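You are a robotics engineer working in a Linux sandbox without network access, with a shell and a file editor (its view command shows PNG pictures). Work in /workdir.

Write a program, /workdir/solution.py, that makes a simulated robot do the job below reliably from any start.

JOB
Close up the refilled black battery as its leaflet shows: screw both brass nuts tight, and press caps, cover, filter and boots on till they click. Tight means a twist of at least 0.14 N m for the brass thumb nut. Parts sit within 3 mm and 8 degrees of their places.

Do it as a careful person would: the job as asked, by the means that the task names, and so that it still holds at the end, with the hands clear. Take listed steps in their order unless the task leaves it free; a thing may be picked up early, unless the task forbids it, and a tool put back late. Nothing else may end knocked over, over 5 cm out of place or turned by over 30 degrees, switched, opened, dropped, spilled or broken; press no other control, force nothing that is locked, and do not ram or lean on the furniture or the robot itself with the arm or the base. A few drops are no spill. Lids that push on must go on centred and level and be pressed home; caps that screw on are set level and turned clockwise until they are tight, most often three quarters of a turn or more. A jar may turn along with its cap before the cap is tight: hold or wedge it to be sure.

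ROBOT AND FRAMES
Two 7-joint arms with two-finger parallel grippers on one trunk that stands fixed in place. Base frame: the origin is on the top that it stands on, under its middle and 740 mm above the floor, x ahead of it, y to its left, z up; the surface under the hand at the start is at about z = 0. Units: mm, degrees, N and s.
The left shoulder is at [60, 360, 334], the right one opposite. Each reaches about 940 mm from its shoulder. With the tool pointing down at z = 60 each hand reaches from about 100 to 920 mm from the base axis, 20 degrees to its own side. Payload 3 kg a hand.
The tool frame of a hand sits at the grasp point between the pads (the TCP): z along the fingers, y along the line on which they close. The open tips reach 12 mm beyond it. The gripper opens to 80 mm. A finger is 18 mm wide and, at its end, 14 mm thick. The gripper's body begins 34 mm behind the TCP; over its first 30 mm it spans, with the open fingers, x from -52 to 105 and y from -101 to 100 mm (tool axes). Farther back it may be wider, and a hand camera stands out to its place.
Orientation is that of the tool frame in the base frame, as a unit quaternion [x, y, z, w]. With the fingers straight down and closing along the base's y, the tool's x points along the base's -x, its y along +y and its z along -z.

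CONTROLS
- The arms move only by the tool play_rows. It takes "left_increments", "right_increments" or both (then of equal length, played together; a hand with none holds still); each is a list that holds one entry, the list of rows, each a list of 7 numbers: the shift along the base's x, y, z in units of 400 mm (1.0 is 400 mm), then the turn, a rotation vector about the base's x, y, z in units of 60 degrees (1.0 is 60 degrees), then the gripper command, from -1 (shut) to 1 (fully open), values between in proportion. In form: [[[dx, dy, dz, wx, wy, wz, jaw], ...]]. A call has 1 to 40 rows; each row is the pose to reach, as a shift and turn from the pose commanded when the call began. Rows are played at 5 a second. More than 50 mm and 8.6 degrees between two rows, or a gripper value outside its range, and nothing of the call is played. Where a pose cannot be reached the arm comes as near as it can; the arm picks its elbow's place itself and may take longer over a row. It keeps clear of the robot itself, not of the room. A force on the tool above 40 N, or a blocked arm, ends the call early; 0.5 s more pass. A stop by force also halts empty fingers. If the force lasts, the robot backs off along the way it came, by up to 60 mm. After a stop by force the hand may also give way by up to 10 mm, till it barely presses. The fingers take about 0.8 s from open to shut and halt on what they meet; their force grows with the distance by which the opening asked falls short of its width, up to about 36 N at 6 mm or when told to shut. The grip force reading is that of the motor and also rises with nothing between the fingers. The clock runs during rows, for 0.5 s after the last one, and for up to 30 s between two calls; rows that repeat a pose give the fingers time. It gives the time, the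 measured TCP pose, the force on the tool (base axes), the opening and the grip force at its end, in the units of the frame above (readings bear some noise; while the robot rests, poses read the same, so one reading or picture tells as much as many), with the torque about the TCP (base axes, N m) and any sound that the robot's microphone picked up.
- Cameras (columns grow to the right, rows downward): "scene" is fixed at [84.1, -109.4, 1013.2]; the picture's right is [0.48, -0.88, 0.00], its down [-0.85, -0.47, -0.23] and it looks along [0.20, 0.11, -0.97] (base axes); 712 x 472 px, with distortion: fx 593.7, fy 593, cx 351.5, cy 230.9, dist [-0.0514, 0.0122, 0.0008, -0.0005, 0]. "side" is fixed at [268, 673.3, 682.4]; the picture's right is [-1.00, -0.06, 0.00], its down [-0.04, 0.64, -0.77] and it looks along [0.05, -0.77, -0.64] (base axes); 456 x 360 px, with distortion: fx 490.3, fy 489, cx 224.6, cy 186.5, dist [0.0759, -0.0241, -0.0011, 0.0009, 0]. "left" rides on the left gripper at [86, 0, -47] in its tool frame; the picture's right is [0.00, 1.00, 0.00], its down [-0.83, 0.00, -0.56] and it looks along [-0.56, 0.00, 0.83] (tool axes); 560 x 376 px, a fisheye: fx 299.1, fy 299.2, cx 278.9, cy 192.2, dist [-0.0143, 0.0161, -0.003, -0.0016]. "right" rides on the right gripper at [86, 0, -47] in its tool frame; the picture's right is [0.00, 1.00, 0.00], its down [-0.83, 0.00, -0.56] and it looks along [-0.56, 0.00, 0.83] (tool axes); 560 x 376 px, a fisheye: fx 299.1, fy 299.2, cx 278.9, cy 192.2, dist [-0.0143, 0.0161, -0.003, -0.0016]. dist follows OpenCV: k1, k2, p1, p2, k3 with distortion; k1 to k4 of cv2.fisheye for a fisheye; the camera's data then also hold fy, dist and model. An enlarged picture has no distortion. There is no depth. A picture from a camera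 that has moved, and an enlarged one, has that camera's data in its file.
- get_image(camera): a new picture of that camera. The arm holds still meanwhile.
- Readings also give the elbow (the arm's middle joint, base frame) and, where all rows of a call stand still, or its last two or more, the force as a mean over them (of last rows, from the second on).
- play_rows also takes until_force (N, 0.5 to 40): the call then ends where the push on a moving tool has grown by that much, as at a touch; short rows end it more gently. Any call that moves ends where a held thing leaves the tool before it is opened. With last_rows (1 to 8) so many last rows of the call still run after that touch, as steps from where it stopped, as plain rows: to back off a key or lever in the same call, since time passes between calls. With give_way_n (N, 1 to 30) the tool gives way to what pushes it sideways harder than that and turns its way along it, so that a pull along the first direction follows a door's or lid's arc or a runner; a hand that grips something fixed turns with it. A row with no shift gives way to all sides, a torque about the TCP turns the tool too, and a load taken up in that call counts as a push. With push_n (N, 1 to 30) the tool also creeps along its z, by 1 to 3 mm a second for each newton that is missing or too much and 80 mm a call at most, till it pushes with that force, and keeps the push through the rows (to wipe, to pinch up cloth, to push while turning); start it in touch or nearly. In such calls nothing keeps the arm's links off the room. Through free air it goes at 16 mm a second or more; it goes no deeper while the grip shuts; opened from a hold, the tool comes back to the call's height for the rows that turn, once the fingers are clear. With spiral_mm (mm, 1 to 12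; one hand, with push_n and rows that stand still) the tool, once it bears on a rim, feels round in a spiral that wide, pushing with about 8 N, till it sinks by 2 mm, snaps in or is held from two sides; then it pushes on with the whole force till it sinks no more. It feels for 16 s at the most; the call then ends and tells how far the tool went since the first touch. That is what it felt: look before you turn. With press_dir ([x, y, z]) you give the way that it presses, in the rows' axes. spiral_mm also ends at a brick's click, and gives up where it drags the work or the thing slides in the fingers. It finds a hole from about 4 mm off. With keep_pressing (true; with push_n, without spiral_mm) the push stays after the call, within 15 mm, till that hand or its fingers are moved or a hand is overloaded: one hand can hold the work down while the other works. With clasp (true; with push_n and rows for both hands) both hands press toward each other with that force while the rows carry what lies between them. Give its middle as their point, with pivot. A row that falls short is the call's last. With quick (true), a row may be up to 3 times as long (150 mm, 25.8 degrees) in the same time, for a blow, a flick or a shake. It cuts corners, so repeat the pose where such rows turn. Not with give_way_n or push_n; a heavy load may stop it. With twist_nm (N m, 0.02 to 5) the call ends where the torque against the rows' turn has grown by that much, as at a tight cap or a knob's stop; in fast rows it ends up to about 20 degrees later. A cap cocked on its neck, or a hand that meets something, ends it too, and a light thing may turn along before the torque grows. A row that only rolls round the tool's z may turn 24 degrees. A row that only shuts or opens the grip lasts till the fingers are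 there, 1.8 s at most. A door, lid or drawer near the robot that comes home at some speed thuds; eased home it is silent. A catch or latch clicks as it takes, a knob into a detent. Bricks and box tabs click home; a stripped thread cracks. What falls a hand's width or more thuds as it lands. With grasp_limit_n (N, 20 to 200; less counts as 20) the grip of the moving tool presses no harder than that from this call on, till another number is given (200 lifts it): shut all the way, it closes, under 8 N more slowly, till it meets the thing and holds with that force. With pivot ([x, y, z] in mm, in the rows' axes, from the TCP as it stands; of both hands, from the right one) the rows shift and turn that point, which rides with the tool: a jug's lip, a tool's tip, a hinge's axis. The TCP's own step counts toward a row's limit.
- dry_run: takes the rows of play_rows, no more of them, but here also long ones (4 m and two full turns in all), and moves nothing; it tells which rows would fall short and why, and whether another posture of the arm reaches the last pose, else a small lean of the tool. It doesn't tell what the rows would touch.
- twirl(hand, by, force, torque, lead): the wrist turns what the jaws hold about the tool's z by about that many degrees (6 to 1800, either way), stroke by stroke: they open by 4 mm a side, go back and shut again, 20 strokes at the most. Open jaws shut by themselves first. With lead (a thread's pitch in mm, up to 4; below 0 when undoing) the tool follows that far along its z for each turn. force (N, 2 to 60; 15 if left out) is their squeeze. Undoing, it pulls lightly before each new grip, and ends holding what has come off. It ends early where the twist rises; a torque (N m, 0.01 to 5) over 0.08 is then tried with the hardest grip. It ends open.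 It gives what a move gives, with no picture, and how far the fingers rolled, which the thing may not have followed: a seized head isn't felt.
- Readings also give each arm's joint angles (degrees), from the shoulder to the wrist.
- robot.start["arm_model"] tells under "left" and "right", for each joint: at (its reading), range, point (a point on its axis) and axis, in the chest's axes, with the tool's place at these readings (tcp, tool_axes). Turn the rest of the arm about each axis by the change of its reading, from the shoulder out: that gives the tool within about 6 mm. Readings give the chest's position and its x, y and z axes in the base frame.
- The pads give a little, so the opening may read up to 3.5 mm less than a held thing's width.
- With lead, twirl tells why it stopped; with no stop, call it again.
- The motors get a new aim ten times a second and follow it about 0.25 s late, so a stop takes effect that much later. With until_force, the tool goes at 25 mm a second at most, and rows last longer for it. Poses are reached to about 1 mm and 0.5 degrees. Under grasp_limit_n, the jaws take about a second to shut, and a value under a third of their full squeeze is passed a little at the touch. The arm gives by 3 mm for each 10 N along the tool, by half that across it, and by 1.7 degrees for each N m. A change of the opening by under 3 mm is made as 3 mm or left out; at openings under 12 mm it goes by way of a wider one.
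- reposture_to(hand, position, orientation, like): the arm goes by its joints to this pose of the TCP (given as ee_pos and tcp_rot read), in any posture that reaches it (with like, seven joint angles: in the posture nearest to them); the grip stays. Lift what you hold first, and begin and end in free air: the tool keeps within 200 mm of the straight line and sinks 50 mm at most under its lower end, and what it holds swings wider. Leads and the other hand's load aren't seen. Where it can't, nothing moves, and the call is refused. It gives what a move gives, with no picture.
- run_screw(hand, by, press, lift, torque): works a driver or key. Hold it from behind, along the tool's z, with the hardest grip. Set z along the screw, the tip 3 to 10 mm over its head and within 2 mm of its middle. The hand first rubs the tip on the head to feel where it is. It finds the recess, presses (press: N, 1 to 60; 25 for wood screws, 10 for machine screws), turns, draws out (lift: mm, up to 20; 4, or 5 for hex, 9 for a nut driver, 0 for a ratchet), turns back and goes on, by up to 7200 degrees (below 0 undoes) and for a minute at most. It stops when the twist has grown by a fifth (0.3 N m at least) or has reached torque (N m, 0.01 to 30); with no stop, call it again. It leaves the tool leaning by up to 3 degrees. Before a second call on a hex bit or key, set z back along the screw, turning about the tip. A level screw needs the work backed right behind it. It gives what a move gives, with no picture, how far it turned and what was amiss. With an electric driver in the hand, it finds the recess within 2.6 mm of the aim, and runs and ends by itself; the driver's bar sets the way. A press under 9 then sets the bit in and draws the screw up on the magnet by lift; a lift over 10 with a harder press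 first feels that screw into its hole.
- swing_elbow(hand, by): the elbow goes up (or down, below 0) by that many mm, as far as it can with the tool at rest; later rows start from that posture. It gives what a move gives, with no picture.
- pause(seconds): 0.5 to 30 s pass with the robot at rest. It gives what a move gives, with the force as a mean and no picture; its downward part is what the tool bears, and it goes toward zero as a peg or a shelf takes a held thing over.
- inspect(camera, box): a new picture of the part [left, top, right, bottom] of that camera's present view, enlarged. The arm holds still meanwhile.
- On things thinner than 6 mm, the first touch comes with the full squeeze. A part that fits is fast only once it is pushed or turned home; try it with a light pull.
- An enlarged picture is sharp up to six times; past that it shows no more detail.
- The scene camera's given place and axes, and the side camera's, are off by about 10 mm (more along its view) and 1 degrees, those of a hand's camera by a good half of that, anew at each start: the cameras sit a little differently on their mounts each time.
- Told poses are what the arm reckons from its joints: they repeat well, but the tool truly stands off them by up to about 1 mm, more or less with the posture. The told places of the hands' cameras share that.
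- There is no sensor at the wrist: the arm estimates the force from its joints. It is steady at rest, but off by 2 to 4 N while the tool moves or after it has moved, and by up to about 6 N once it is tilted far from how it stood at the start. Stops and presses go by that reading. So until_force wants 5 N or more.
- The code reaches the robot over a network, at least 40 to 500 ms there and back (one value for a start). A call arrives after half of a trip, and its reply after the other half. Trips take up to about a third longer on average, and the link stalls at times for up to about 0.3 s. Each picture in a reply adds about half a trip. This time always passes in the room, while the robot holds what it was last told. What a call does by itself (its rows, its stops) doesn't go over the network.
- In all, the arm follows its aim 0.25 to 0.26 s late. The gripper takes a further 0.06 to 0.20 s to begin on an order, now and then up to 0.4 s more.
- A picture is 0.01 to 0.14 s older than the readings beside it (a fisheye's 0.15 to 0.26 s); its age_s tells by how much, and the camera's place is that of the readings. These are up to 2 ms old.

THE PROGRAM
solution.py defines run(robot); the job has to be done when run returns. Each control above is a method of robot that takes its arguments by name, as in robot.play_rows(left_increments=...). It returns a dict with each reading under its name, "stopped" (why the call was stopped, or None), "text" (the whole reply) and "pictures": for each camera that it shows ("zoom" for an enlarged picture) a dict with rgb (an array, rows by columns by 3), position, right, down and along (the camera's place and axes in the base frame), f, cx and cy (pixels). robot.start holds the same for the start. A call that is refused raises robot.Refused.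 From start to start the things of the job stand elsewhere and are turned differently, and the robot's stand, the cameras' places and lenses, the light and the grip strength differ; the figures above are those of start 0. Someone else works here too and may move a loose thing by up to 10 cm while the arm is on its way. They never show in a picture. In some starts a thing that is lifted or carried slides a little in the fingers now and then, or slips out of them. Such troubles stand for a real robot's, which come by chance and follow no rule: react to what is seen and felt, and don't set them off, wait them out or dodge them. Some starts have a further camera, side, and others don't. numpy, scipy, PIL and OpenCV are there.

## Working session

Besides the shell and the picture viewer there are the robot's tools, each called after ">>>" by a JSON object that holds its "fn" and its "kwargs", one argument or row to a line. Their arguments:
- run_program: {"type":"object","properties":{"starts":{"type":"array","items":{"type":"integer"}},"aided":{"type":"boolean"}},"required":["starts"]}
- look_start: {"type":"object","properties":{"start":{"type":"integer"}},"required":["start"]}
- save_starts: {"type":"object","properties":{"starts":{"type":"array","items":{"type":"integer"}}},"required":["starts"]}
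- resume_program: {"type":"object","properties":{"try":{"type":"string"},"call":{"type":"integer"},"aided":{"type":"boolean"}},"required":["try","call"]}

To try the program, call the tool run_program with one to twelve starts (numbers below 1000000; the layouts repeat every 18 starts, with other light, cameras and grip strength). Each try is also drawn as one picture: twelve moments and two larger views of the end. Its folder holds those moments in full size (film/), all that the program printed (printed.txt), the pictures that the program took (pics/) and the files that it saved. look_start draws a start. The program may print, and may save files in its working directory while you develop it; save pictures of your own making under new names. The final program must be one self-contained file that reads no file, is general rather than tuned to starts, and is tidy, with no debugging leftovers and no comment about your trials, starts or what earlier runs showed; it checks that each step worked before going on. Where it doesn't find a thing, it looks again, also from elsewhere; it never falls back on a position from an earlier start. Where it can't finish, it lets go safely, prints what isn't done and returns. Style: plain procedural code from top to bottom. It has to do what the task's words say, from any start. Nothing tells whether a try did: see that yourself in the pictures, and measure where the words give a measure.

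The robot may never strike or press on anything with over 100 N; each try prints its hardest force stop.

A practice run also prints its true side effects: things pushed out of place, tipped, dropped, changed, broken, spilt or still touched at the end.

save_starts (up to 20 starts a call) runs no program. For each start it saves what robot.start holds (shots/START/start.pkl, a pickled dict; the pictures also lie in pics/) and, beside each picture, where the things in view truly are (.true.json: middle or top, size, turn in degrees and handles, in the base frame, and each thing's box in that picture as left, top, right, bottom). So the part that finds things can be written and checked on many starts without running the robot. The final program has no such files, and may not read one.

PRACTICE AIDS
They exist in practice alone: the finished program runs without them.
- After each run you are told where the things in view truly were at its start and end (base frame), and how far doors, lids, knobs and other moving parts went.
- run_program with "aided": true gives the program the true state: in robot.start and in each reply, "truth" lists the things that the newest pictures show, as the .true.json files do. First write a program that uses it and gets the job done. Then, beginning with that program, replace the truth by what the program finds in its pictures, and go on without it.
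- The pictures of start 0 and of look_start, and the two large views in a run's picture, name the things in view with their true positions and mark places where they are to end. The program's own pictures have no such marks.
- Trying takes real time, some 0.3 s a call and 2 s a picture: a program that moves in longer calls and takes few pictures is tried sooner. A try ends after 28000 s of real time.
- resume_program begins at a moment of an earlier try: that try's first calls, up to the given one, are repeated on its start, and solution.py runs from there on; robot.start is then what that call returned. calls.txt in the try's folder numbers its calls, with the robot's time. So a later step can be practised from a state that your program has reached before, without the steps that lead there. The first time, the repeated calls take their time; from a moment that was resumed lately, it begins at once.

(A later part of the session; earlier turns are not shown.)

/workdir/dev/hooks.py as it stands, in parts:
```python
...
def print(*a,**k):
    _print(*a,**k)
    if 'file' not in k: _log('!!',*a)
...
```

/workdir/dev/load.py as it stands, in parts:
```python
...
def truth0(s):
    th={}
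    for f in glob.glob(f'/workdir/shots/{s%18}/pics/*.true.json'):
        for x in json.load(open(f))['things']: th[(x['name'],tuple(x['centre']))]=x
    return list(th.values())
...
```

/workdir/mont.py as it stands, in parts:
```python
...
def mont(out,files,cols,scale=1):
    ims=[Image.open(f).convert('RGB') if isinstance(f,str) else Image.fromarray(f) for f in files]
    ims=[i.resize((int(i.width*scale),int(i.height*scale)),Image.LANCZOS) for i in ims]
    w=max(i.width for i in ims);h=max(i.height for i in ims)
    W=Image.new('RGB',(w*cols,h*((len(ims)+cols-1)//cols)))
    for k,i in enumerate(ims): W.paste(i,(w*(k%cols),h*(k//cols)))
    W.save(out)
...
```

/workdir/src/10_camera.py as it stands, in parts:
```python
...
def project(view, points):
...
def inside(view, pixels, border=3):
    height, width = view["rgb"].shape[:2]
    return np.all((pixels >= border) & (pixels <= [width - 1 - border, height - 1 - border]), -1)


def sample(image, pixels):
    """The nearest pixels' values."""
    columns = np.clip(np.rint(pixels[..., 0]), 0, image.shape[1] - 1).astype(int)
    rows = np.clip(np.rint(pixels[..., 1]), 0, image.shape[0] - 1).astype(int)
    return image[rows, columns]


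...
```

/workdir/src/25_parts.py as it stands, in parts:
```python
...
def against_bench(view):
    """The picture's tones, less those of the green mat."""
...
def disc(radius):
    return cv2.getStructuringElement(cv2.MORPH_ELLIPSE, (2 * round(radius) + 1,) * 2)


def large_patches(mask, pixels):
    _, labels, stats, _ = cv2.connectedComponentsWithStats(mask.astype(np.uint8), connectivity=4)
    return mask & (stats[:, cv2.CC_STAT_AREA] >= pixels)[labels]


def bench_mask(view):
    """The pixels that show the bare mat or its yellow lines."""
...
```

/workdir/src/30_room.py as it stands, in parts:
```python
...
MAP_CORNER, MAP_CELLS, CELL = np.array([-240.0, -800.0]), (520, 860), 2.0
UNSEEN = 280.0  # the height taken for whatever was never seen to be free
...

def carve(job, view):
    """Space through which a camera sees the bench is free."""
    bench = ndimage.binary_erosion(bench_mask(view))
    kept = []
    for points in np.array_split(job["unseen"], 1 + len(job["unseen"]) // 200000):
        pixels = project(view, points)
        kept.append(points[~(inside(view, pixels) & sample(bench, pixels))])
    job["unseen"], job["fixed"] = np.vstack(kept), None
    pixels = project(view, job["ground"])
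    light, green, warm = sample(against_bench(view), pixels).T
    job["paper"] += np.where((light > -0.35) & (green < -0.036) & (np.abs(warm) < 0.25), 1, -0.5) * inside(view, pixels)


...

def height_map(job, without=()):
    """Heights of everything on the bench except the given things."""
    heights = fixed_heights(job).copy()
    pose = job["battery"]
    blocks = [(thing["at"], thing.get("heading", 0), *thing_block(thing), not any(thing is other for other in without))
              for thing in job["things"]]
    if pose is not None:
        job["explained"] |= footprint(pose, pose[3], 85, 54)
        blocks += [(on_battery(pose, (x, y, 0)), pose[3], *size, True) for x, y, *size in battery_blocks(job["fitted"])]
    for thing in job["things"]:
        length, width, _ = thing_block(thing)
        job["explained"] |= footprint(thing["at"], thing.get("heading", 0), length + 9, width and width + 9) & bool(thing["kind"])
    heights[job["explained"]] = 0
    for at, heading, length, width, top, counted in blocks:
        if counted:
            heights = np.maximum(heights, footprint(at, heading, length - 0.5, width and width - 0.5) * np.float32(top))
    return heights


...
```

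```bash
cd /workdir && cat src/70_fit.py src/80_run.py dev/hooks.py dev/load.py dev/c7.py dev/c6.py
```

```text
# ---------------------------------------------------------------- fitting a part

def seat_point(job, step, level):
    return on_battery(job["battery"], (*step[1], level))


def foot_level(job):
    """The height of the held part's foot in the battery's frame."""
    position, rotation = tool_pose(job, job["held"]["hand"])
    return (position + rotation @ job["held"]["foot"])[2] - job["battery"][2]


def go_over_seat(job, step):
    """Carry the held part to above its place, at a heading that leaves the fingers room."""
    held, (kind, _, home, mouth) = job["held"], step
    hand, maps = held["hand"], padded_maps(height_map(job))
    here, seat = stance_of(job, hand), seat_point(job, step, home + 1.5)
    options = []
    for turned in (0, 180) if kind == "cover" else range(0, 360, 10):
        stance = holding_stance(held, seat, wrist_heading(hand, seat, job["battery"][3] + turned))
        cost = strain(hand, stance) + abs(stance[3] - here[3]) / 180
        if kind == "cap":
            cost += abs(wrap(turned, 180)) / 5 if abs(wrap(turned, 180)) <= 20 else np.inf
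        elif kind != "cover":
            cost += 0.2 * crowding(maps, hand, raised(stance, 2), finger_points(open_width(kind)))
        cost += apart(stance[:3] + attitude(stance) @ CAMERA, job["battery"]) / 80
        options.append((cost, hand, [raised(stance, max(mouth + 35, 140) - home), stance]))
    if not go_first_reachable(job, options):
        raise Setback(f"the {kind}'s place is out of this hand's reach")


def measure_hold(job):
    """Measure how the part sits in the fingers."""
    held = job["held"]
    position, rotation = tool_pose(job, held["hand"])
    look_at(job, held["hand"], position + rotation @ (held["foot"] - [0, 0, thing_block(held)[2] / 2]), thing_block(held)[0] + 14)


def bring_in(job, step):
    """Set the held part on its place, as far down as it goes with a light touch."""
    held, (kind, _, home, mouth) = job["held"], step
    hand = held["hand"]
    for _ in range(3):
        go_over_seat(job, step)
        if not note_battery(job, look_at(job, hand, (seat_point(job, step, 90) + on_battery(job["battery"], (0, 0, 90))) / 2, 100)):
            last, job["battery"] = job["battery"], None
            job["lost near"] = last[:2]
            rise(job, hand, UNSEEN)
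            if not search(job, lambda: job["battery"] is not None):
                job["battery"] = last
                raise Setback("the battery is not to be seen")
            continue
        measure_hold(job)
        heading = stance_of(job, hand)[3]
        if kind == "cover":
            heading += wrap(job["battery"][3] - heading, 180)

        def aim(level):
            return [holding_stance(held, seat_point(job, step, level), heading)]

        if apart(aim(home)[0], stance_of(job, hand)) > 12:
            continue
        clear = 100 if kind == "cover" else mouth + 4
        follow(job, hand, aim(clear + 10), 12.0)
        follow(job, hand, aim(clear), 4.0, until_force=8)
        follow(job, hand, aim(mouth - 3), 1.5, until_force=6)
        if foot_level(job) > mouth - 1.5 and kind != "cover":
            stand(job, hand, 5, push_n=8, spiral_mm=3)
        if foot_level(job) < mouth - 1.5 or (kind == "cover" and foot_level(job) < mouth + 1):
            follow(job, hand, aim(home + 1), 3.0, until_force=7)
            return
        follow(job, hand, aim(clear + 10), 6.0)
    raise Setback(f"the {kind} does not go onto its place")


def clicks(job):
    return sum(sound in ("snap", "click") for sound in job["heard"])


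def press_home(job, step):
    """Push the held part till it clicks, and let go of it."""
    hand, kind = job["held"]["hand"], step[0]
    stand(job, hand, 12, push_n=30)
    level = foot_level(job)
    let_go(job, 48 if kind == "cover" else None)
    rise(job, hand, 165)
    if not clicks(job):
        print("NO CLICK", kind, level)


def screw_tight(job, step):
    hand = job["held"]["hand"]
    job["held"] = None
    for _ in range(3):
        reply = command(job, "twirl", hand=hand, by=1080, force=20, torque=0.2, lead=1.0)
        if reply["fingers rolled"] < 1070:
            break
    job["jaw"][hand] = open_width("nut")
    rise(job, hand, 165)


def fit_part(job, step):
    kind = step[0]
    fetch(job, step)
    hand = job["held"]["hand"]
    job["heard"] = []
    bring_in(job, step)
    if kind == "spacer":
        let_go(job)
        rise(job, hand, 165)
    elif kind == "nut":
        screw_tight(job, step)
    else:
        press_home(job, step)
    look_at(job, hand, seat_point(job, step, step[2] + 6), thing_block({"kind": kind})[0] + 25)
    job["fitted"].append(step)


# ---------------------------------------------------------------- the job

def new_job(robot):
    ground = lattice(*(corner + 1 + 2 * CELL * np.arange(cells // 2) for corner, cells in zip(MAP_CORNER, MAP_CELLS)), [0])
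    job = {"robot": robot, "now": dict(robot.start), "heard": [], "jaw": {hand: 80.0 for hand in HANDS},
           "out": set(HANDS), "held": None, "mount": {}, "battery": None, "things": [], "fitted": [],
           "round": 0, "middle": None, "lost near": None, "ground": ground, "paper": np.zeros(len(ground)),
           "unseen": np.vstack([(ground + z * UP).astype(np.int16) for z in np.arange(2, UNSEEN, 10)]),
           "fixed": None, "explained": np.zeros(MAP_CELLS, bool)}
    job["lens"] = {hand: look(job, hand) for hand in HANDS}
    return job


def recover(job):
    """After a setback: free the hand, and look at where it happened."""
    for hand in job["out"]:
        rise(job, hand, 170)
    if job["held"]:
        put_down(job)
    if job["lost near"] is not None:
        job["round"] += 1
        look_down(job, job["lost near"])


def do_step(job, step):
    for attempt in range(4):
        try:
            if attempt:
                recover(job)
            fit_part(job, step)
            job["lost near"] = None
            return True
        except (Setback, job["robot"].Refused) as setback:
            print(f"{step[0]}: {setback}")
    return False


def run(robot):
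    job = new_job(robot)
    for hand in HANDS:
        rise(job, hand, 400)
    survey(job)
    job["middle"] = np.median([thing["at"] for thing in job["things"] if thing["kind"]], 0)
    for step in STEPS:
        if not do_step(job, step):
            break
    for hand in list(job["out"]):
        park(job, hand)
    missing = [step[0] for step in STEPS if step not in job["fitted"]]
    print("Not done: " + ", ".join(missing) if missing else "The battery is closed up.")

# ---- development hooks
import pickle as _pk, sys as _sys, time as _time
_F=[None]; _V=[]; _N=[0]
def _log(*a):
    if _F[0] is None: _F[0]=open('trace.txt','w')
    print(*a,file=_F[0],flush=True)
def _who(n=3):
    f=_sys._getframe(2); out=[]
    while f and len(out)<n:
        if f.f_code.co_name not in('command','play','stand','look','look_at','w','_call','follow','<lambda>','<listcomp>'): out.append(f.f_code.co_name)
        f=f.f_back
    return '<'.join(out[:2])
class _R:
    def __init__(s,r): s._r=r; s.start=r.start; s.Refused=r.Refused
    def __getattr__(s,n):
        def _call(**k):
            try: r=getattr(s._r,n)(**k)
            except s.Refused as e: _log('REFUSED',n,_who(),e); raise
            _N[0]+=1
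            h=k.get('hand') or ('left' if 'left_increments' in k else 'right')
            ex=' | '.join(l[:200] for l in r['text'].split('\n') if not l.startswith(('left_','right_','chest','t:','left joints','right joints','stops so')))
            ex=ex.replace('the force on the tool changed by as much as was asked','TOUCH').replace("; the commanded pose now lies on the row's line, as far along as the tool got",'')
            if n=='dry_run':
                if 'every row' not in ex: _log(_N[0],'  dry',h[0],ex[28:])
            elif h+'_ee_pos' in r:
                o={a:b for a,b in k.items() if a in('push_n','spiral_mm','twist_nm','by')}
                _log(_N[0],r['t'],_who(),'' if n=='play_rows' else n,h[0],r[h+'_ee_pos'],'F',r[h+'_ft_force'],'Tz',r[h+'_ft_torque'][2],'w',r[h+'_grip_width'],o or '',ex)
            if 'truth' in r and n in('inspect','get_image'): s.truth=r['truth']
            return r
        return _call
def _wrap(name,after):
    f=globals()[name]
    def w(*a,**k):
        r=f(*a,**k); after(r,*a); return r
    globals()[name]=w
def _keep(r,job,hand,*a):
    _V.append({**{k:v for k,v in r.items() if k!='rgb'},'png':cv2.imencode('.png',r['rgb'])[1],'n':_N[0],'who':_who(),'hand':hand,'held':job['held'] and dict(job['held']),'battery':job['battery'],'fitted':list(job['fitted']),'truth':job['robot'].__dict__.get('truth'),'width':job['now'][hand+'_grip_width'],'things':[dict(t) for t in job['things']]})
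_wrap('look',_keep)
_wrap('fit_mount',lambda r,*a:_log('  mount',r[0].round(2),round(r[1],2)))
_wrap('fit_battery',lambda r,*a:_log('  battery',r[0].round(2),round(r[1],2),len(a[2])))
_wrap('sight',lambda r,j,h,t:_log('  sight',t['kind'],t['at'].round(1)))
_wrap('go_first_reachable',lambda r,j,*a:_log('  chose',r and (round(r[0],1),r[1],r[2][-1].round(0).tolist(),[round(x) for x in j['now'][r[1]+'_joint angles']])))
_wrap('survey',lambda r,j:_log('  things',[(t['kind'],*t['at'].round().tolist()) for t in j['things']]))
_wrap('do_step',lambda r,j,s:_log('== STEP',s[0],r,j['heard']))
_run=run; _J=[]
_wrap('new_job',lambda r,*a:_J.append(r))
_print=print
def print(*a,**k):
    _print(*a,**k)
    if 'file' not in k: _log('!!',*a)
def run(robot):
    try: _run(_R(robot))
    finally:
        _pk.dump(_V,open('views.pkl','wb'))
        if _J: _pk.dump({k:v for k,v in _J[0].items() if k not in('robot','ground')},open('job.pkl','wb'))
        _log('cpu',_time.process_time())
import glob,pickle,json,time,sys
sys.path.insert(0,'/workdir')
from mont import mont
for f in sorted(glob.glob('/workdir/src/*.py')): exec(compile(open(f).read(),f,'exec'))
np.set_printoptions(precision=2,suppress=True,linewidth=170)
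def truth0(s):
    th={}
    for f in glob.glob(f'/workdir/shots/{s%18}/pics/*.true.json'):
        for x in json.load(open(f))['things']: th[(x['name'],tuple(x['centre']))]=x
    return list(th.values())
NAMES={'rubber valve cap':'cap','white vent filter':'filter','terminal spacer':'spacer','brass thumb nut':'nut','black terminal boot':'black boot','red terminal boot':'red boot','long valve cover':'cover'}
from load import *
ims=[]
def fakejob(s):
    globals()['look']=lambda *a:None
    import load; load.look=lambda *a:None
    job=new_job(type('R',(),{'start':{}})); job['round']=1
    for v in pickle.load(open(f'dev/views{s}.pkl','rb')):
        if v['tag']=='z': continue
        carve(job,v)
        if v['tag']=='sz': note_battery(job,v); note_things(job,v)
    return job
def drawmap(H):
    im=cv2.applyColorMap(np.clip(H*.9,0,255).astype(np.uint8),cv2.COLORMAP_TURBO)[:,:,::-1].copy(); im[H==0]=255
    return im[::-1,::-1][30:-50,110:-90]
if __name__=='__main__':
  for s in (0,1,3,8,10,11):
    t=time.time(); job=fakejob(s); t1=time.time(); H=height_map(job); t2=time.time(); ims.append(drawmap(H))
    out=[]
    for th in job['things']:
        if not th['kind']: continue
        m=padded_maps(height_map(job,[th])); o=grip_options(th,m,fitters(job),[0]); c=min([x[0] for x in o]+[99])
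        if c>5:
            o=sorted(grip_options(th,m,HANDS,TILTS),key=lambda x:x[0]); out.append((th['kind'],th['at'].round().tolist(),round(float(c),1),o and (round(float(o[0][0]),1),o[0][1],o[0][2][1][3:].round().tolist())))
    print(s,fitters(job),len(job['things']),out,round(t1-t,1),round(t2-t1,2),round(time.time()-t2,1))
  mont('pics/m.png',ims,3,.8)
from load import *
sc={};ims=[]
for s in range(12):
    V=pickle.load(open(f'dev/views{s}.pkl','rb')); T=[t for t in truth0(s) if t['name'] in NAMES]
    hit=np.zeros(len(T),int); vis=hit.copy(); fp=[]; odd=[]; t0=time.time()
    for v in V:
        if v['tag']!='sz': continue
        F=find_round_parts(v)+find_cover(v); got=set()
        for f in F:
            i=int(np.argmin([apart(f['at'],t['centre']) for t in T])); d=apart(f['at'],T[i]['centre'])
            if d<6 and NAMES[T[i]['name']]==f['kind']: hit[i]+=1; got.add(i); sc.setdefault(f['kind'],[]).append((f['score'],d))
            elif f['kind']: fp.append((f['kind'],*f['at'].round().astype(int).tolist(),round(float(f['score']),2),int(d)))
            elif d>12: odd.append(tuple(f['at'].round().astype(int).tolist()))
        for i,t in enumerate(T):
            uv=project(v,t['centre'])
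            if inside(v,uv,32) and 'cover' not in t['name']:
                vis[i]+=1
                if i not in got:
                    u,w=uv.astype(int); a=v['rgb'][w-30:w+30,u-30:u+30]; ims.append(np.hstack([a,a*bench_mask(v)[w-30:w+30,u-30:u+30,None]]))
    print(s,' '.join(f'{a}/{b}' for a,b in zip(hit,vis)),fp,'odd',[o for o in odd if abs(o[1])<450],round(time.time()-t0,1))
for k,x in sc.items(): print(k,np.percentile(x,[0,5,50,100],axis=0).T.ravel())
mont('pics/m.png',ims,8,1.3)
```

View /workdir/start0/pics/000_scene.png

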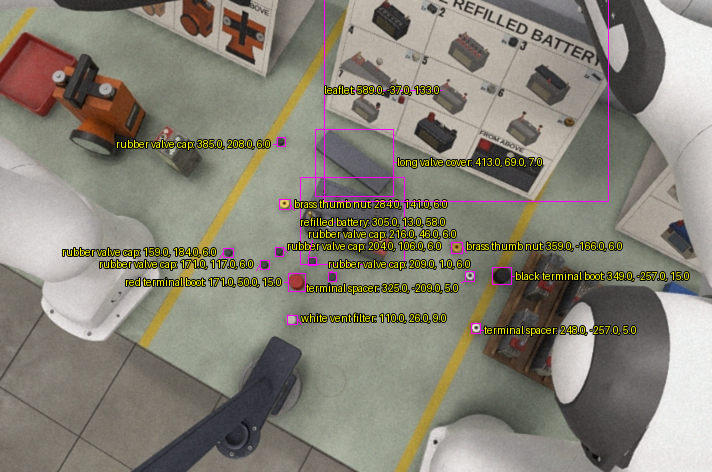

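View /workdir/pics/m.png

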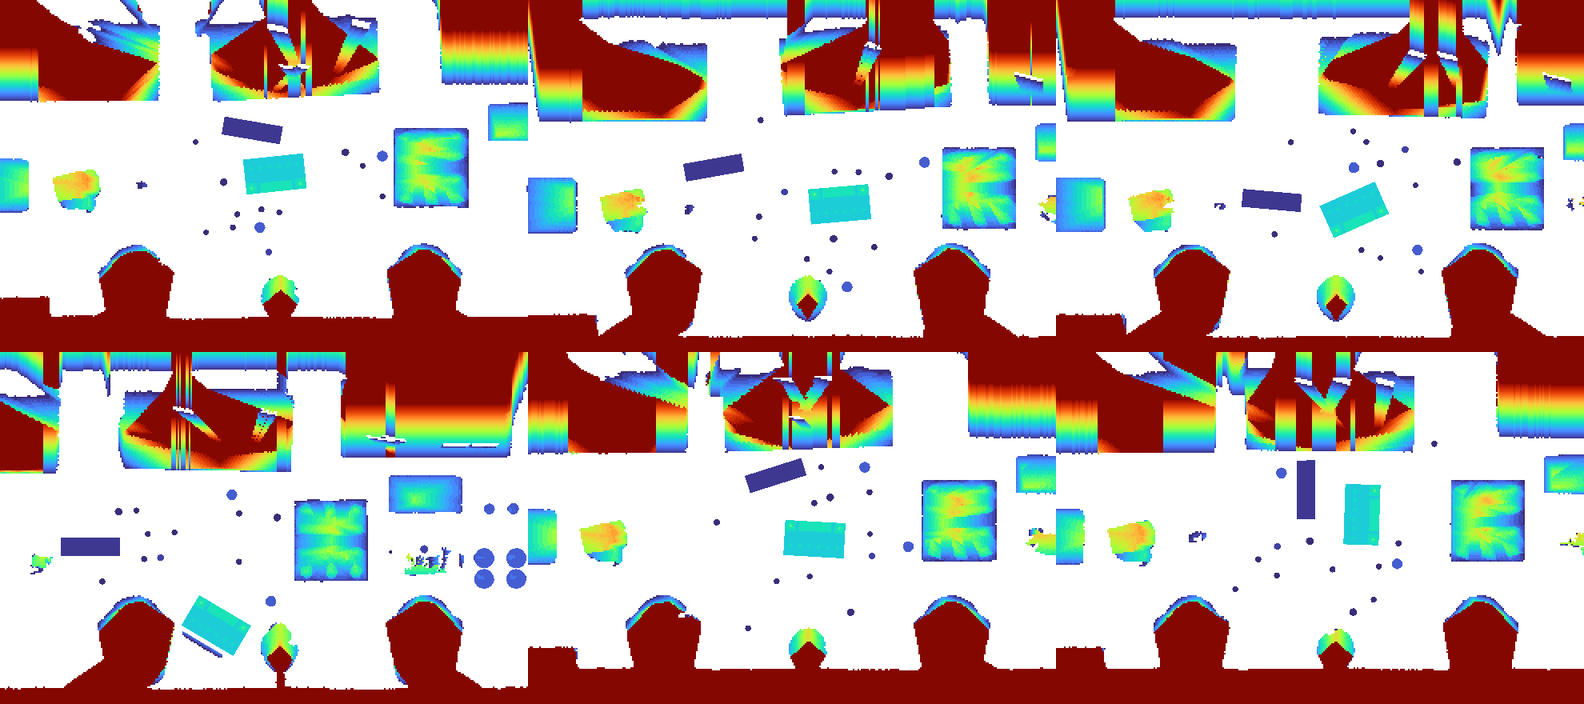

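```bash
cd /workdir && cat last.sh mont.py && python3 - <<'E'
import sys; sys.path.insert(0,'dev')
from load import *
for t in truth0(0): print(t['name'],t['centre'],t.get('size'),t.get('turn',t.get('yaw')))
print(truth0(0)[0])
for s in range(18):
    T=truth0(s)
    print(s,[(t['name'][:9],[round(x) for x in t['centre'][:2]],round(t.get('yaw',t.get('turn',0)))) for t in T if 'battery' in t['name'] or 'cover' in t['name']])
E
```

```text
d=$(ls -d runs/* | tail -1); python3 mont.py pics/m.png ${1:-3} ${2:-0.7} $(ls $d/pics/*zoom.png | tail -${3:-12})
import sys
from PIL import Image
def mont(out,files,cols,scale=1):
    ims=[Image.open(f).convert('RGB') if isinstance(f,str) else Image.fromarray(f) for f in files]
    ims=[i.resize((int(i.width*scale),int(i.height*scale)),Image.LANCZOS) for i in ims]
    w=max(i.width for i in ims);h=max(i.height for i in ims)
    W=Image.new('RGB',(w*cols,h*((len(ims)+cols-1)//cols)))
    for k,i in enumerate(ims): W.paste(i,(w*(k%cols),h*(k//cols)))
    W.save(out)
if __name__=='__main__':
    mont(sys.argv[1],sys.argv[4:],int(sys.argv[2]),float(sys.argv[3]))
refilled battery [305.0, 13.0, 58.0] [150.0, 87.0, 115.0] 96.0
terminal spacer [248.0, -257.0, 5.0] [14.0, 14.0, 9.0] -154.0
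terminal spacer [325.0, -209.0, 5.0] [14.0, 14.0, 9.0] -71.0
rubber valve cap [385.0, 208.0, 6.0] [14.0, 14.0, 11.0] 132.0
rubber valve cap [204.0, 106.0, 6.0] [14.0, 14.0, 11.0] -94.0
rubber valve cap [209.0, 1.0, 6.0] [14.0, 14.0, 11.0] 18.0
rubber valve cap [216.0, 46.0, 6.0] [14.0, 14.0, 11.0] 117.0
rubber valve cap [171.0, 117.0, 6.0] [14.0, 14.0, 11.0] -31.0
rubber valve cap [159.0, 184.0, 6.0] [14.0, 14.0, 11.0] -177.0
long valve cover [413.0, 69.0, 7.0] [147.0, 44.0, 15.0] -100.0
white vent filter [110.0, 26.0, 9.0] [16.0, 16.0, 18.0] -26.0
brass thumb nut [284.0, 141.0, 6.0] [18.0, 18.0, 11.0] 70.0
brass thumb nut [359.0, -166.0, 6.0] [18.0, 18.0, 11.0] -42.0
red terminal boot [171.0, 50.0, 15.0] [26.0, 26.0, 29.0] 145.0
black terminal boot [349.0, -257.0, 15.0] [26.0, 26.0, 29.0] -1.0
leaflet [589.0, -37.0, 133.0] [420.0, 193.0, 265.0] -87.0
{'name': 'refilled battery', 'centre': [305.0, 13.0, 58.0], 'size': [150.0, 87.0, 115.0], 'yaw': 96.0, 'tilt': 0, 'foot_top_z': [0.0, 115.0], 'box': [-11, -129, 206, 37]}
0 [('refilled ', [305, 13], 96), ('long valv', [413, 69], -100)]
1 [('refilled ', [228, -80], -85), ('long valv', [319, 234], -80)]
2 [('refilled ', [152, -78], 154), ('long valv', [331, 77], -90)]
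3 [('refilled ', [214, -45], 114), ('long valv', [237, 161], -96)]
4 [('refilled ', [261, -30], -101), ('long valv', [126, 198], 89)]
5 [('refilled ', [344, -103], -1), ('long valv', [401, 71], -107)]
6 [('refilled ', [323, 9], 94), ('long valv', [405, 200], -98)]
7 [('refilled ', [170, 28], -24), ('long valv', [407, 229], -110)]
8 [('refilled ', [56, 160], -121), ('long valv', [253, 472], 90)]
9 [('refilled ', [269, -34], 5), ('long valv', [421, 251], -77)]
10 [('refilled ', [271, -16], -93), ('long valv', [429, 80], 107)]
11 [('refilled ', [332, -65], 178), ('long valv', [394, 73], -180)]
12 [('refilled ', [296, -20], -92), ('long valv', [294, 168], -135)]
13 [('refilled ', [301, -123], 8), ('long valv', [385, 36], -94)]
14 [('refilled ', [298, -20], -90), ('long valv', [365, 205], 77)]
15 [('refilled ', [136, 115], 16), ('long valv', [374, 131], -64)]
16 [('refilled ', [292, -64], 90), ('long valv', [441, 39], 85)]
17 [('refilled ', [274, -55], 98), ('long valv', [369, 184], -79)]
```

```bash
cd /workdir && cat > dev/c8.py <<'E'
from load import *
ims=[]
for s in (0,10):
  V=pickle.load(open(f'dev/views{s}.pkl','rb'))
  print([(v['tag'],v['eye'].round().tolist()) for v in V if v['tag']=='sz'])
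  for v in [v for v in V if v['tag']=='sz']:
    uv=project(v,[275,345,50])
    if inside(v,uv,30) and len(ims)<8:
        m=bench_mask(v); a=v['rgb'].copy(); b=a.copy(); b[m]=b[m]*.5+[120,0,120]
        ims+= [a,b]
mont('pics/m.png',ims,4,.8)
E
PYTHONPATH=dev python3 dev/c8.py
```

```text
Traceback (most recent call last):
  File "/workdir/dev/c8.py", line 1, in <module>
    from load import *
  File "/workdir/dev/load.py", line 4, in <module>
    for f in sorted(glob.glob('/workdir/src/*.py')): exec(compile(open(f).read(),f,'exec'))
                                                     ~~~~^^^^^^^^^^^^^^^^^^^^^^^^^^^^^^^^^^
  File "/workdir/src/00_head.py", line 8, in <module>
    import cv2
ModuleNotFoundError: No module named 'cv2'
```

View /workdir/pics/m.png

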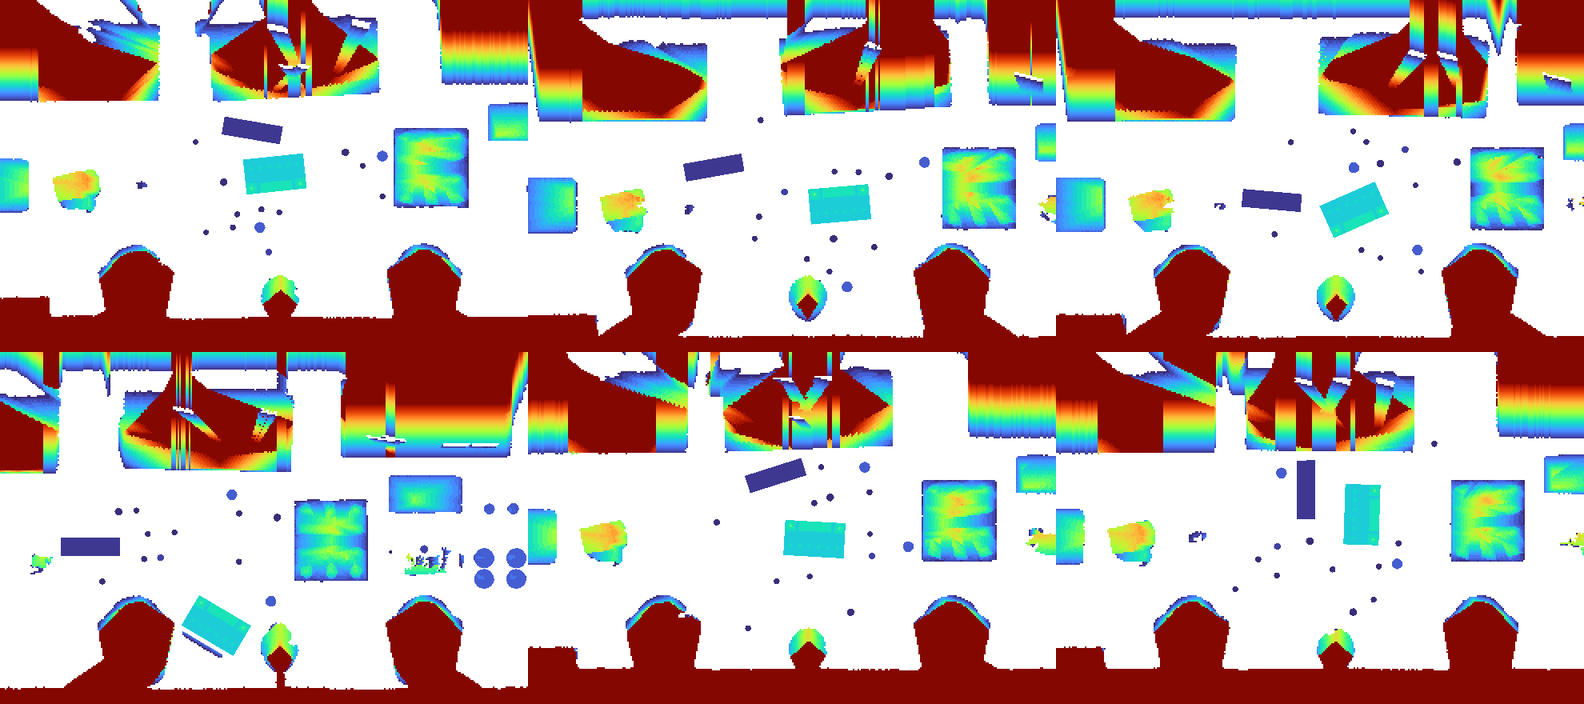

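```bash
cd /workdir && python3 dev/c8.py && nproc && free -g
```

```text
[('sz', [300.0, 607.0, 522.0]), ('sz', [457.0, 317.0, 502.0]), ('sz', [458.0, 77.0, 503.0]), ('sz', [287.0, 49.0, 502.0]), ('sz', [148.0, -163.0, 503.0]), ('sz', [288.0, -232.0, 502.0]), ('sz', [293.0, -621.0, 524.0]), ('sz', [458.0, -332.0, 504.0]), ('sz', [459.0, -94.0, 504.0]), ('sz', [288.0, -63.0, 505.0]), ('sz', [148.0, 148.0, 504.0]), ('sz', [289.0, 217.0, 504.0])]
[('sz', [283.0, 617.0, 527.0]), ('sz', [449.0, 334.0, 507.0]), ('sz', [448.0, 94.0, 507.0]), ('sz', [278.0, 64.0, 507.0]), ('sz', [139.0, -146.0, 507.0]), ('sz', [279.0, -216.0, 507.0]), ('sz', [298.0, -622.0, 507.0]), ('sz', [462.0, -331.0, 486.0]), ('sz', [462.0, -90.0, 487.0]), ('sz', [293.0, -61.0, 486.0]), ('sz', [152.0, 149.0, 487.0]), ('sz', [292.0, 218.0, 486.0])]
2
               total        used        free      shared  buff/cache   available
Mem:               3           0           3           0           0           3
Swap:              0           0           0
```

View /workdir/pics/m.png

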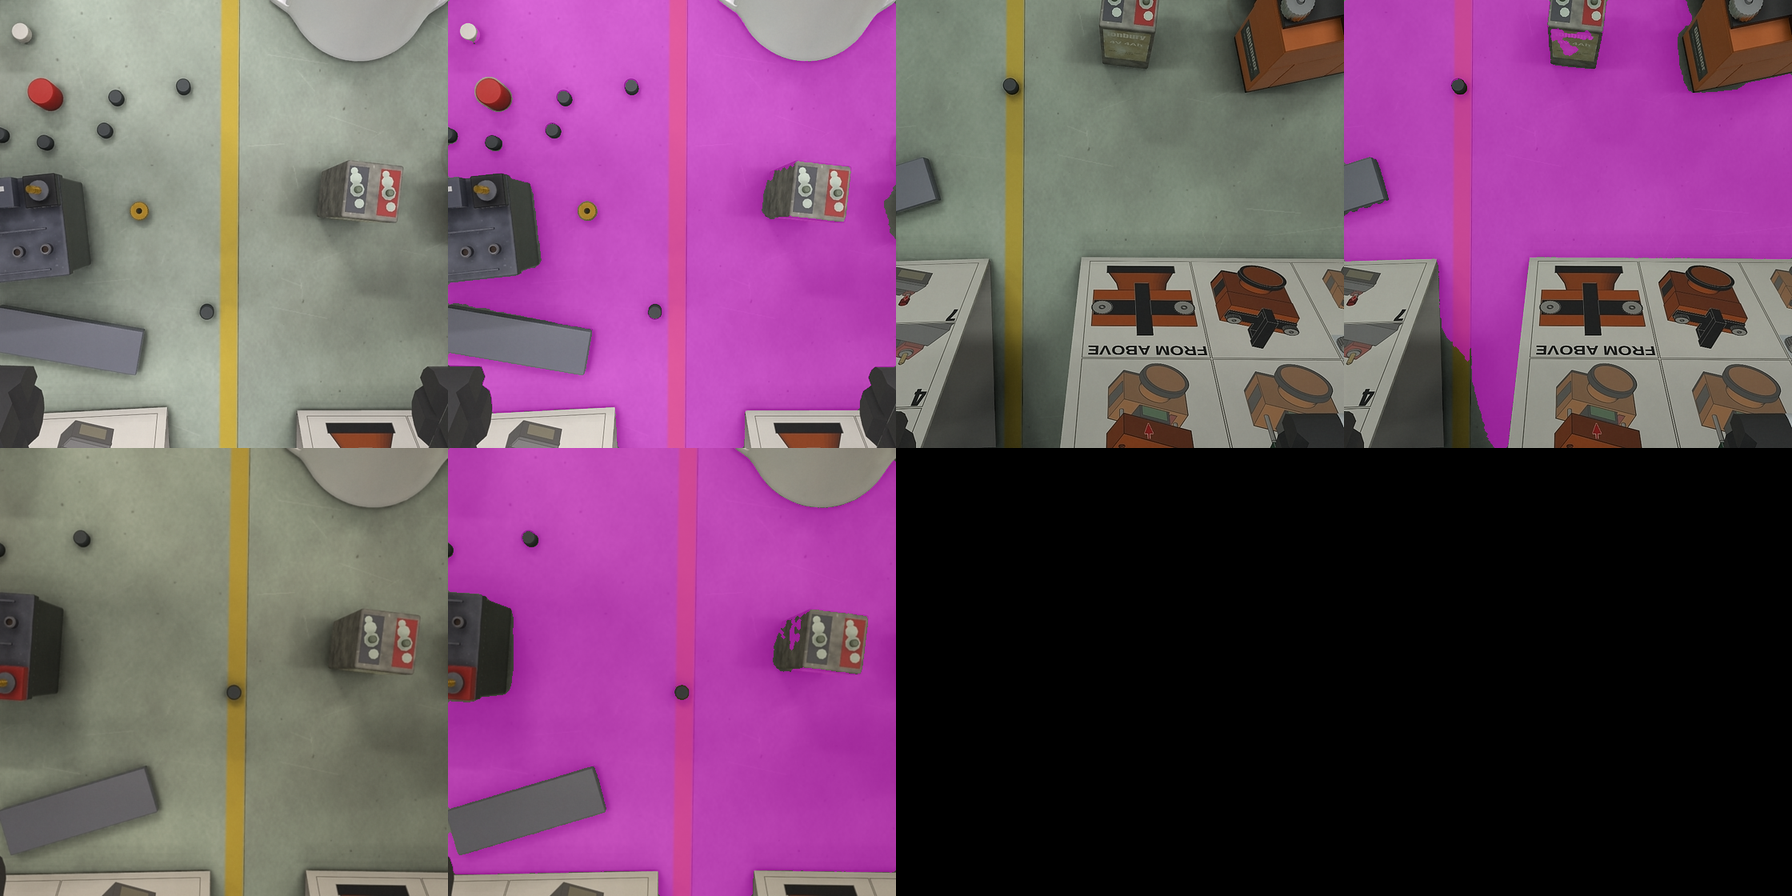

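```bash
cd /workdir && cat > dev/c8.py <<'E'
from load import *
ims=[]
def sure_bench(view):
    light, green, warm = np.moveaxis(against_bench(view), -1, 0)
    yellow = ndimage.binary_dilation((green > 0.07) & (warm > 0.3), iterations=4)
    rough = (np.abs(light - cv2.GaussianBlur(light,(0,0),2.5)) > 0.028) & ~yellow
    m = bench_mask(view) & ~rough
    return cv2.morphologyEx(m.astype(np.uint8), cv2.MORPH_OPEN, disc(6))>0
for s in (0,10,1,3):
  V=pickle.load(open(f'dev/views{s}.pkl','rb'));k=0
  for v in [v for v in V if v['tag']=='sf']:
    uv=project(v,[255,330,50])
    if inside(v,uv,50) and k<5:
        k+=1
        u,w=uv.astype(int); sl=np.s_[w-50:w+50,u-50:u+50]
        a=v['rgb'].copy(); b=a.copy(); c=a.copy(); m=bench_mask(v); b[m]=b[m]*.5+[120,0,120]; m=sure_bench(v); c[m]=c[m]*.5+[120,0,120]
        ims+= [np.hstack([a[sl],b[sl],c[sl]])]
mont('pics/m.png',ims,4,1.5)
E
python3 dev/c8.py
```

```text
(no output)
```

View /workdir/pics/m.png

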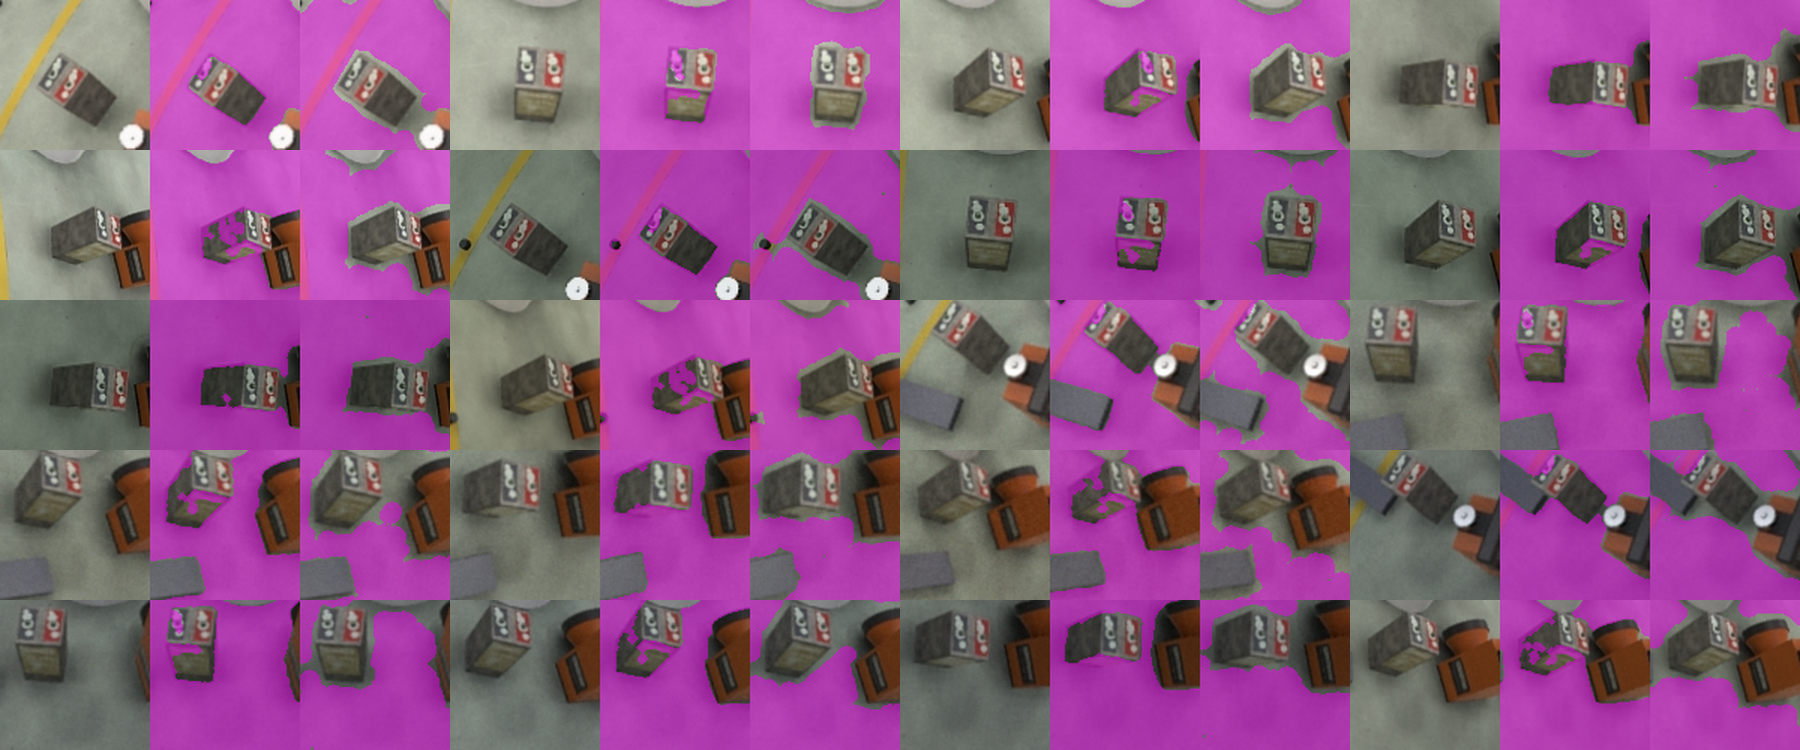

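```bash
cd /workdir && python3 - <<'E'
import re
p='src/30_room.py'; s=open(p).read()
a=s.index('def carve(job, view):'); b=s.index('def height_map(')
s=s[:a]+'''def plain_bench(view):
    """The bench's pixels, without the mottled things that merely have its colour."""
    light, green, warm = np.moveaxis(against_bench(view), -1, 0)
    grain = np.abs(light - cv2.GaussianBlur(light, (0, 0), 2.5))
    smooth = grain < max(0.028, 5 * np.median(grain))
    lines = ndimage.binary_dilation((green > 0.07) & (warm > 0.3), iterations=4)
    plain = cv2.erode((bench_mask(view) & (smooth | lines)).astype(np.uint8), disc(6))
    return (cv2.dilate(plain, disc(9)) > 0) & ndimage.binary_erosion(bench_mask(view))


def carve(job, view):
    """Space through which a camera sees the bench is free."""
    bench = plain_bench(view)
    kept = []
    for points in np.array_split(job["unseen"], 1 + len(job["unseen"]) // 50000):
        pixels = project(view, points)
        kept.append(points[~(inside(view, pixels) & sample(bench, pixels))])
    job["unseen"], job["fixed"] = np.vstack(kept), None
    pixels = project(view, job["ground"])
    light, green, warm = sample(against_bench(view), pixels).T
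    job["paper"] += np.where((light > -0.35) & (green < -0.036) & (np.abs(warm) < 0.25), 1, -0.5) * inside(view, pixels)


def run_lengths(mask):
    """For each cell, how far the mask has lasted along x up to it."""
    count = np.cumsum(mask, 0)
    return count - np.maximum.accumulate(count * ~mask, 0)


def fixed_heights(job):
    """The height of what stands on the bench, from the space not seen to be free."""
    if job["fixed"] is None:
        solid = np.zeros((MAP_CELLS[0] // 2, MAP_CELLS[1] // 2, int(UNSEEN / 10) + 1), bool)
        solid[tuple(((job["unseen"] - [*MAP_CORNER, 0]) // [2 * CELL, 2 * CELL, 10]).astype(int).T)] = True
        heights = 10.0 * np.argmin(solid, 2)
        heights *= large_patches(heights > 0, 12)
        # The leaflets, wide sheets at the back of the bench, lean away from the robot.
        taken = ndimage.binary_closing(heights > 0, np.ones((5, 1)))
        depth, rest = 2 * CELL * run_lengths(taken), 2 * CELL * run_lengths(taken[::-1])[::-1]
        deep = depth + rest > 130
        paper = np.sign(job["paper"].reshape(heights.shape)) * (deep & (depth < 70))
        leaflet = deep & ndimage.maximum_filter(ndimage.uniform_filter(paper, (17, 50)) > 0.1, (70, 50))
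        heights = np.where(leaflet, np.minimum(UNSEEN, 2.0 * depth), heights)
        job["fixed"] = np.kron(heights, np.ones((2, 2))).astype(np.float32)
    return job["fixed"]


'''+s[b:]
open(p,'w').write(s)
E
python3 dev/c7.py
```

```text
0 ['left', 'right'] 19 [('spacer', [248.0, -257.0], 99.0, (4.6, 'left', [-90.0, -27.0])), ('black boot', [349.0, -257.0], 99.0, (4.5, 'left', [-90.0, -27.0])), ('cap', [208.0, 1.0], 99.0, (4.2, 'left', [-10.0, -20.0])), ('cover', [413.0, 68.0], 99.0, []), ('nut', [283.0, 140.0], 99.0, (3.8, 'right', [120.0, 30.0])), ('cap', [216.0, 45.0], 99.0, (6.1, 'right', [20.0, -20.0]))] 14.3 0.16 3.4
1 ['left'] 16 [('cap', [310.0, -67.0], 99.0, (4.3, 'right', [10.0, 30.0])), ('cap', [308.0, -127.0], 99.0, (6.8, 'left', [-170.0, -27.0])), ('cap', [142.0, 132.0], 99.0, (0.0, 'right', [130.0, 0.0])), ('nut', [142.0, -65.0], 99.0, (5.9, 'left', [-180.0, 20.0])), ('spacer', [91.0, 1.0], 99.0, (5.7, 'left', [-160.0, -20.0])), ('cap', [60.0, -55.0], 99.0, (6.9, 'left', [-220.0, -27.0])), ('red boot', [22.0, -99.0], 99.0, (3.9, 'left', [-220.0, -27.0])), ('black boot', [333.0, -292.0], 99.0, (3.6, 'left', [-90.0, -20.0]))] 11.8 0.18 2.4
3 ['left'] 17 [('red boot', [320.0, -46.0], 99.0, (2.8, 'left', [-150.0, -12.0])), ('cap', [153.0, 153.0], 99.0, (0.0, 'right', [120.0, 0.0])), ('spacer', [114.0, -65.0], 14.1, (13.0, 'right', [20.0, 0.0])), ('cap', [60.0, -214.0], 9.0, (2.5, 'left', [-140.0, -12.0])), ('nut', [334.0, -304.0], 99.0, (6.5, 'left', [-100.0, -27.0])), ('cover', [238.0, 160.0], 6.9, (1.2, 'right', [85.0, 0.0]))] 13.0 0.2 3.4
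8 ['right'] 25 [('cap', [165.0, 443.0], 99.0, (11.9, 'left', [40.0, 30.0])), ('cover', [252.0, 472.0], 15.6, (8.8, 'left', [90.0, 12.0])), ('nut', [340.0, 402.0], 11.3, (4.4, 'left', [-50.0, 0.0])), ('nut', [325.0, 6.0], 99.0, (3.6, 'left', [-90.0, -20.0])), ('spacer', [343.0, 358.0], 7.4, (4.4, 'left', [-60.0, 0.0])), ('cap', [335.0, 101.0], 99.0, (0.3, 'left', [-130.0, 0.0])), ('black boot', [115.0, 22.0], 99.0, (2.8, 'right', [170.0, -12.0]))] 13.8 0.21 3.2
10 ['left', 'right'] 18 [('cover', [430.0, 80.0], 99.0, []), ('cap', [178.0, -6.0], 99.0, (3.8, 'right', [160.0, 20.0])), ('nut', [88.0, -108.0], 8.9, (2.0, 'left', [-200.0, -12.0])), ('spacer', [361.0, -17.0], 99.0, (5.9, 'left', [-160.0, -20.0])), ('red boot', [252.0, -252.0], 99.0, (4.5, 'left', [-100.0, -27.0])), ('cap', [48.0, 149.0], 99.0, (3.8, 'right', [180.0, -20.0]))] 17.8 0.23 3.1
11 ['left', 'right'] 19 [('cover', [394.0, 74.0], 99.0, (17.1, 'left', [0.0, 20.0])), ('spacer', [203.0, -108.0], 7.2, (5.2, 'left', [-20.0, -12.0])), ('nut', [89.0, -44.0], 11.7, (3.7, 'left', [-160.0, -20.0])), ('spacer', [509.0, -247.0], 19.9, (16.5, 'left', [60.0, -12.0])), ('cap', [261.0, -157.0], 99.0, (6.9, 'left', [-90.0, 30.0]))] 16.3 0.28 3.2
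```

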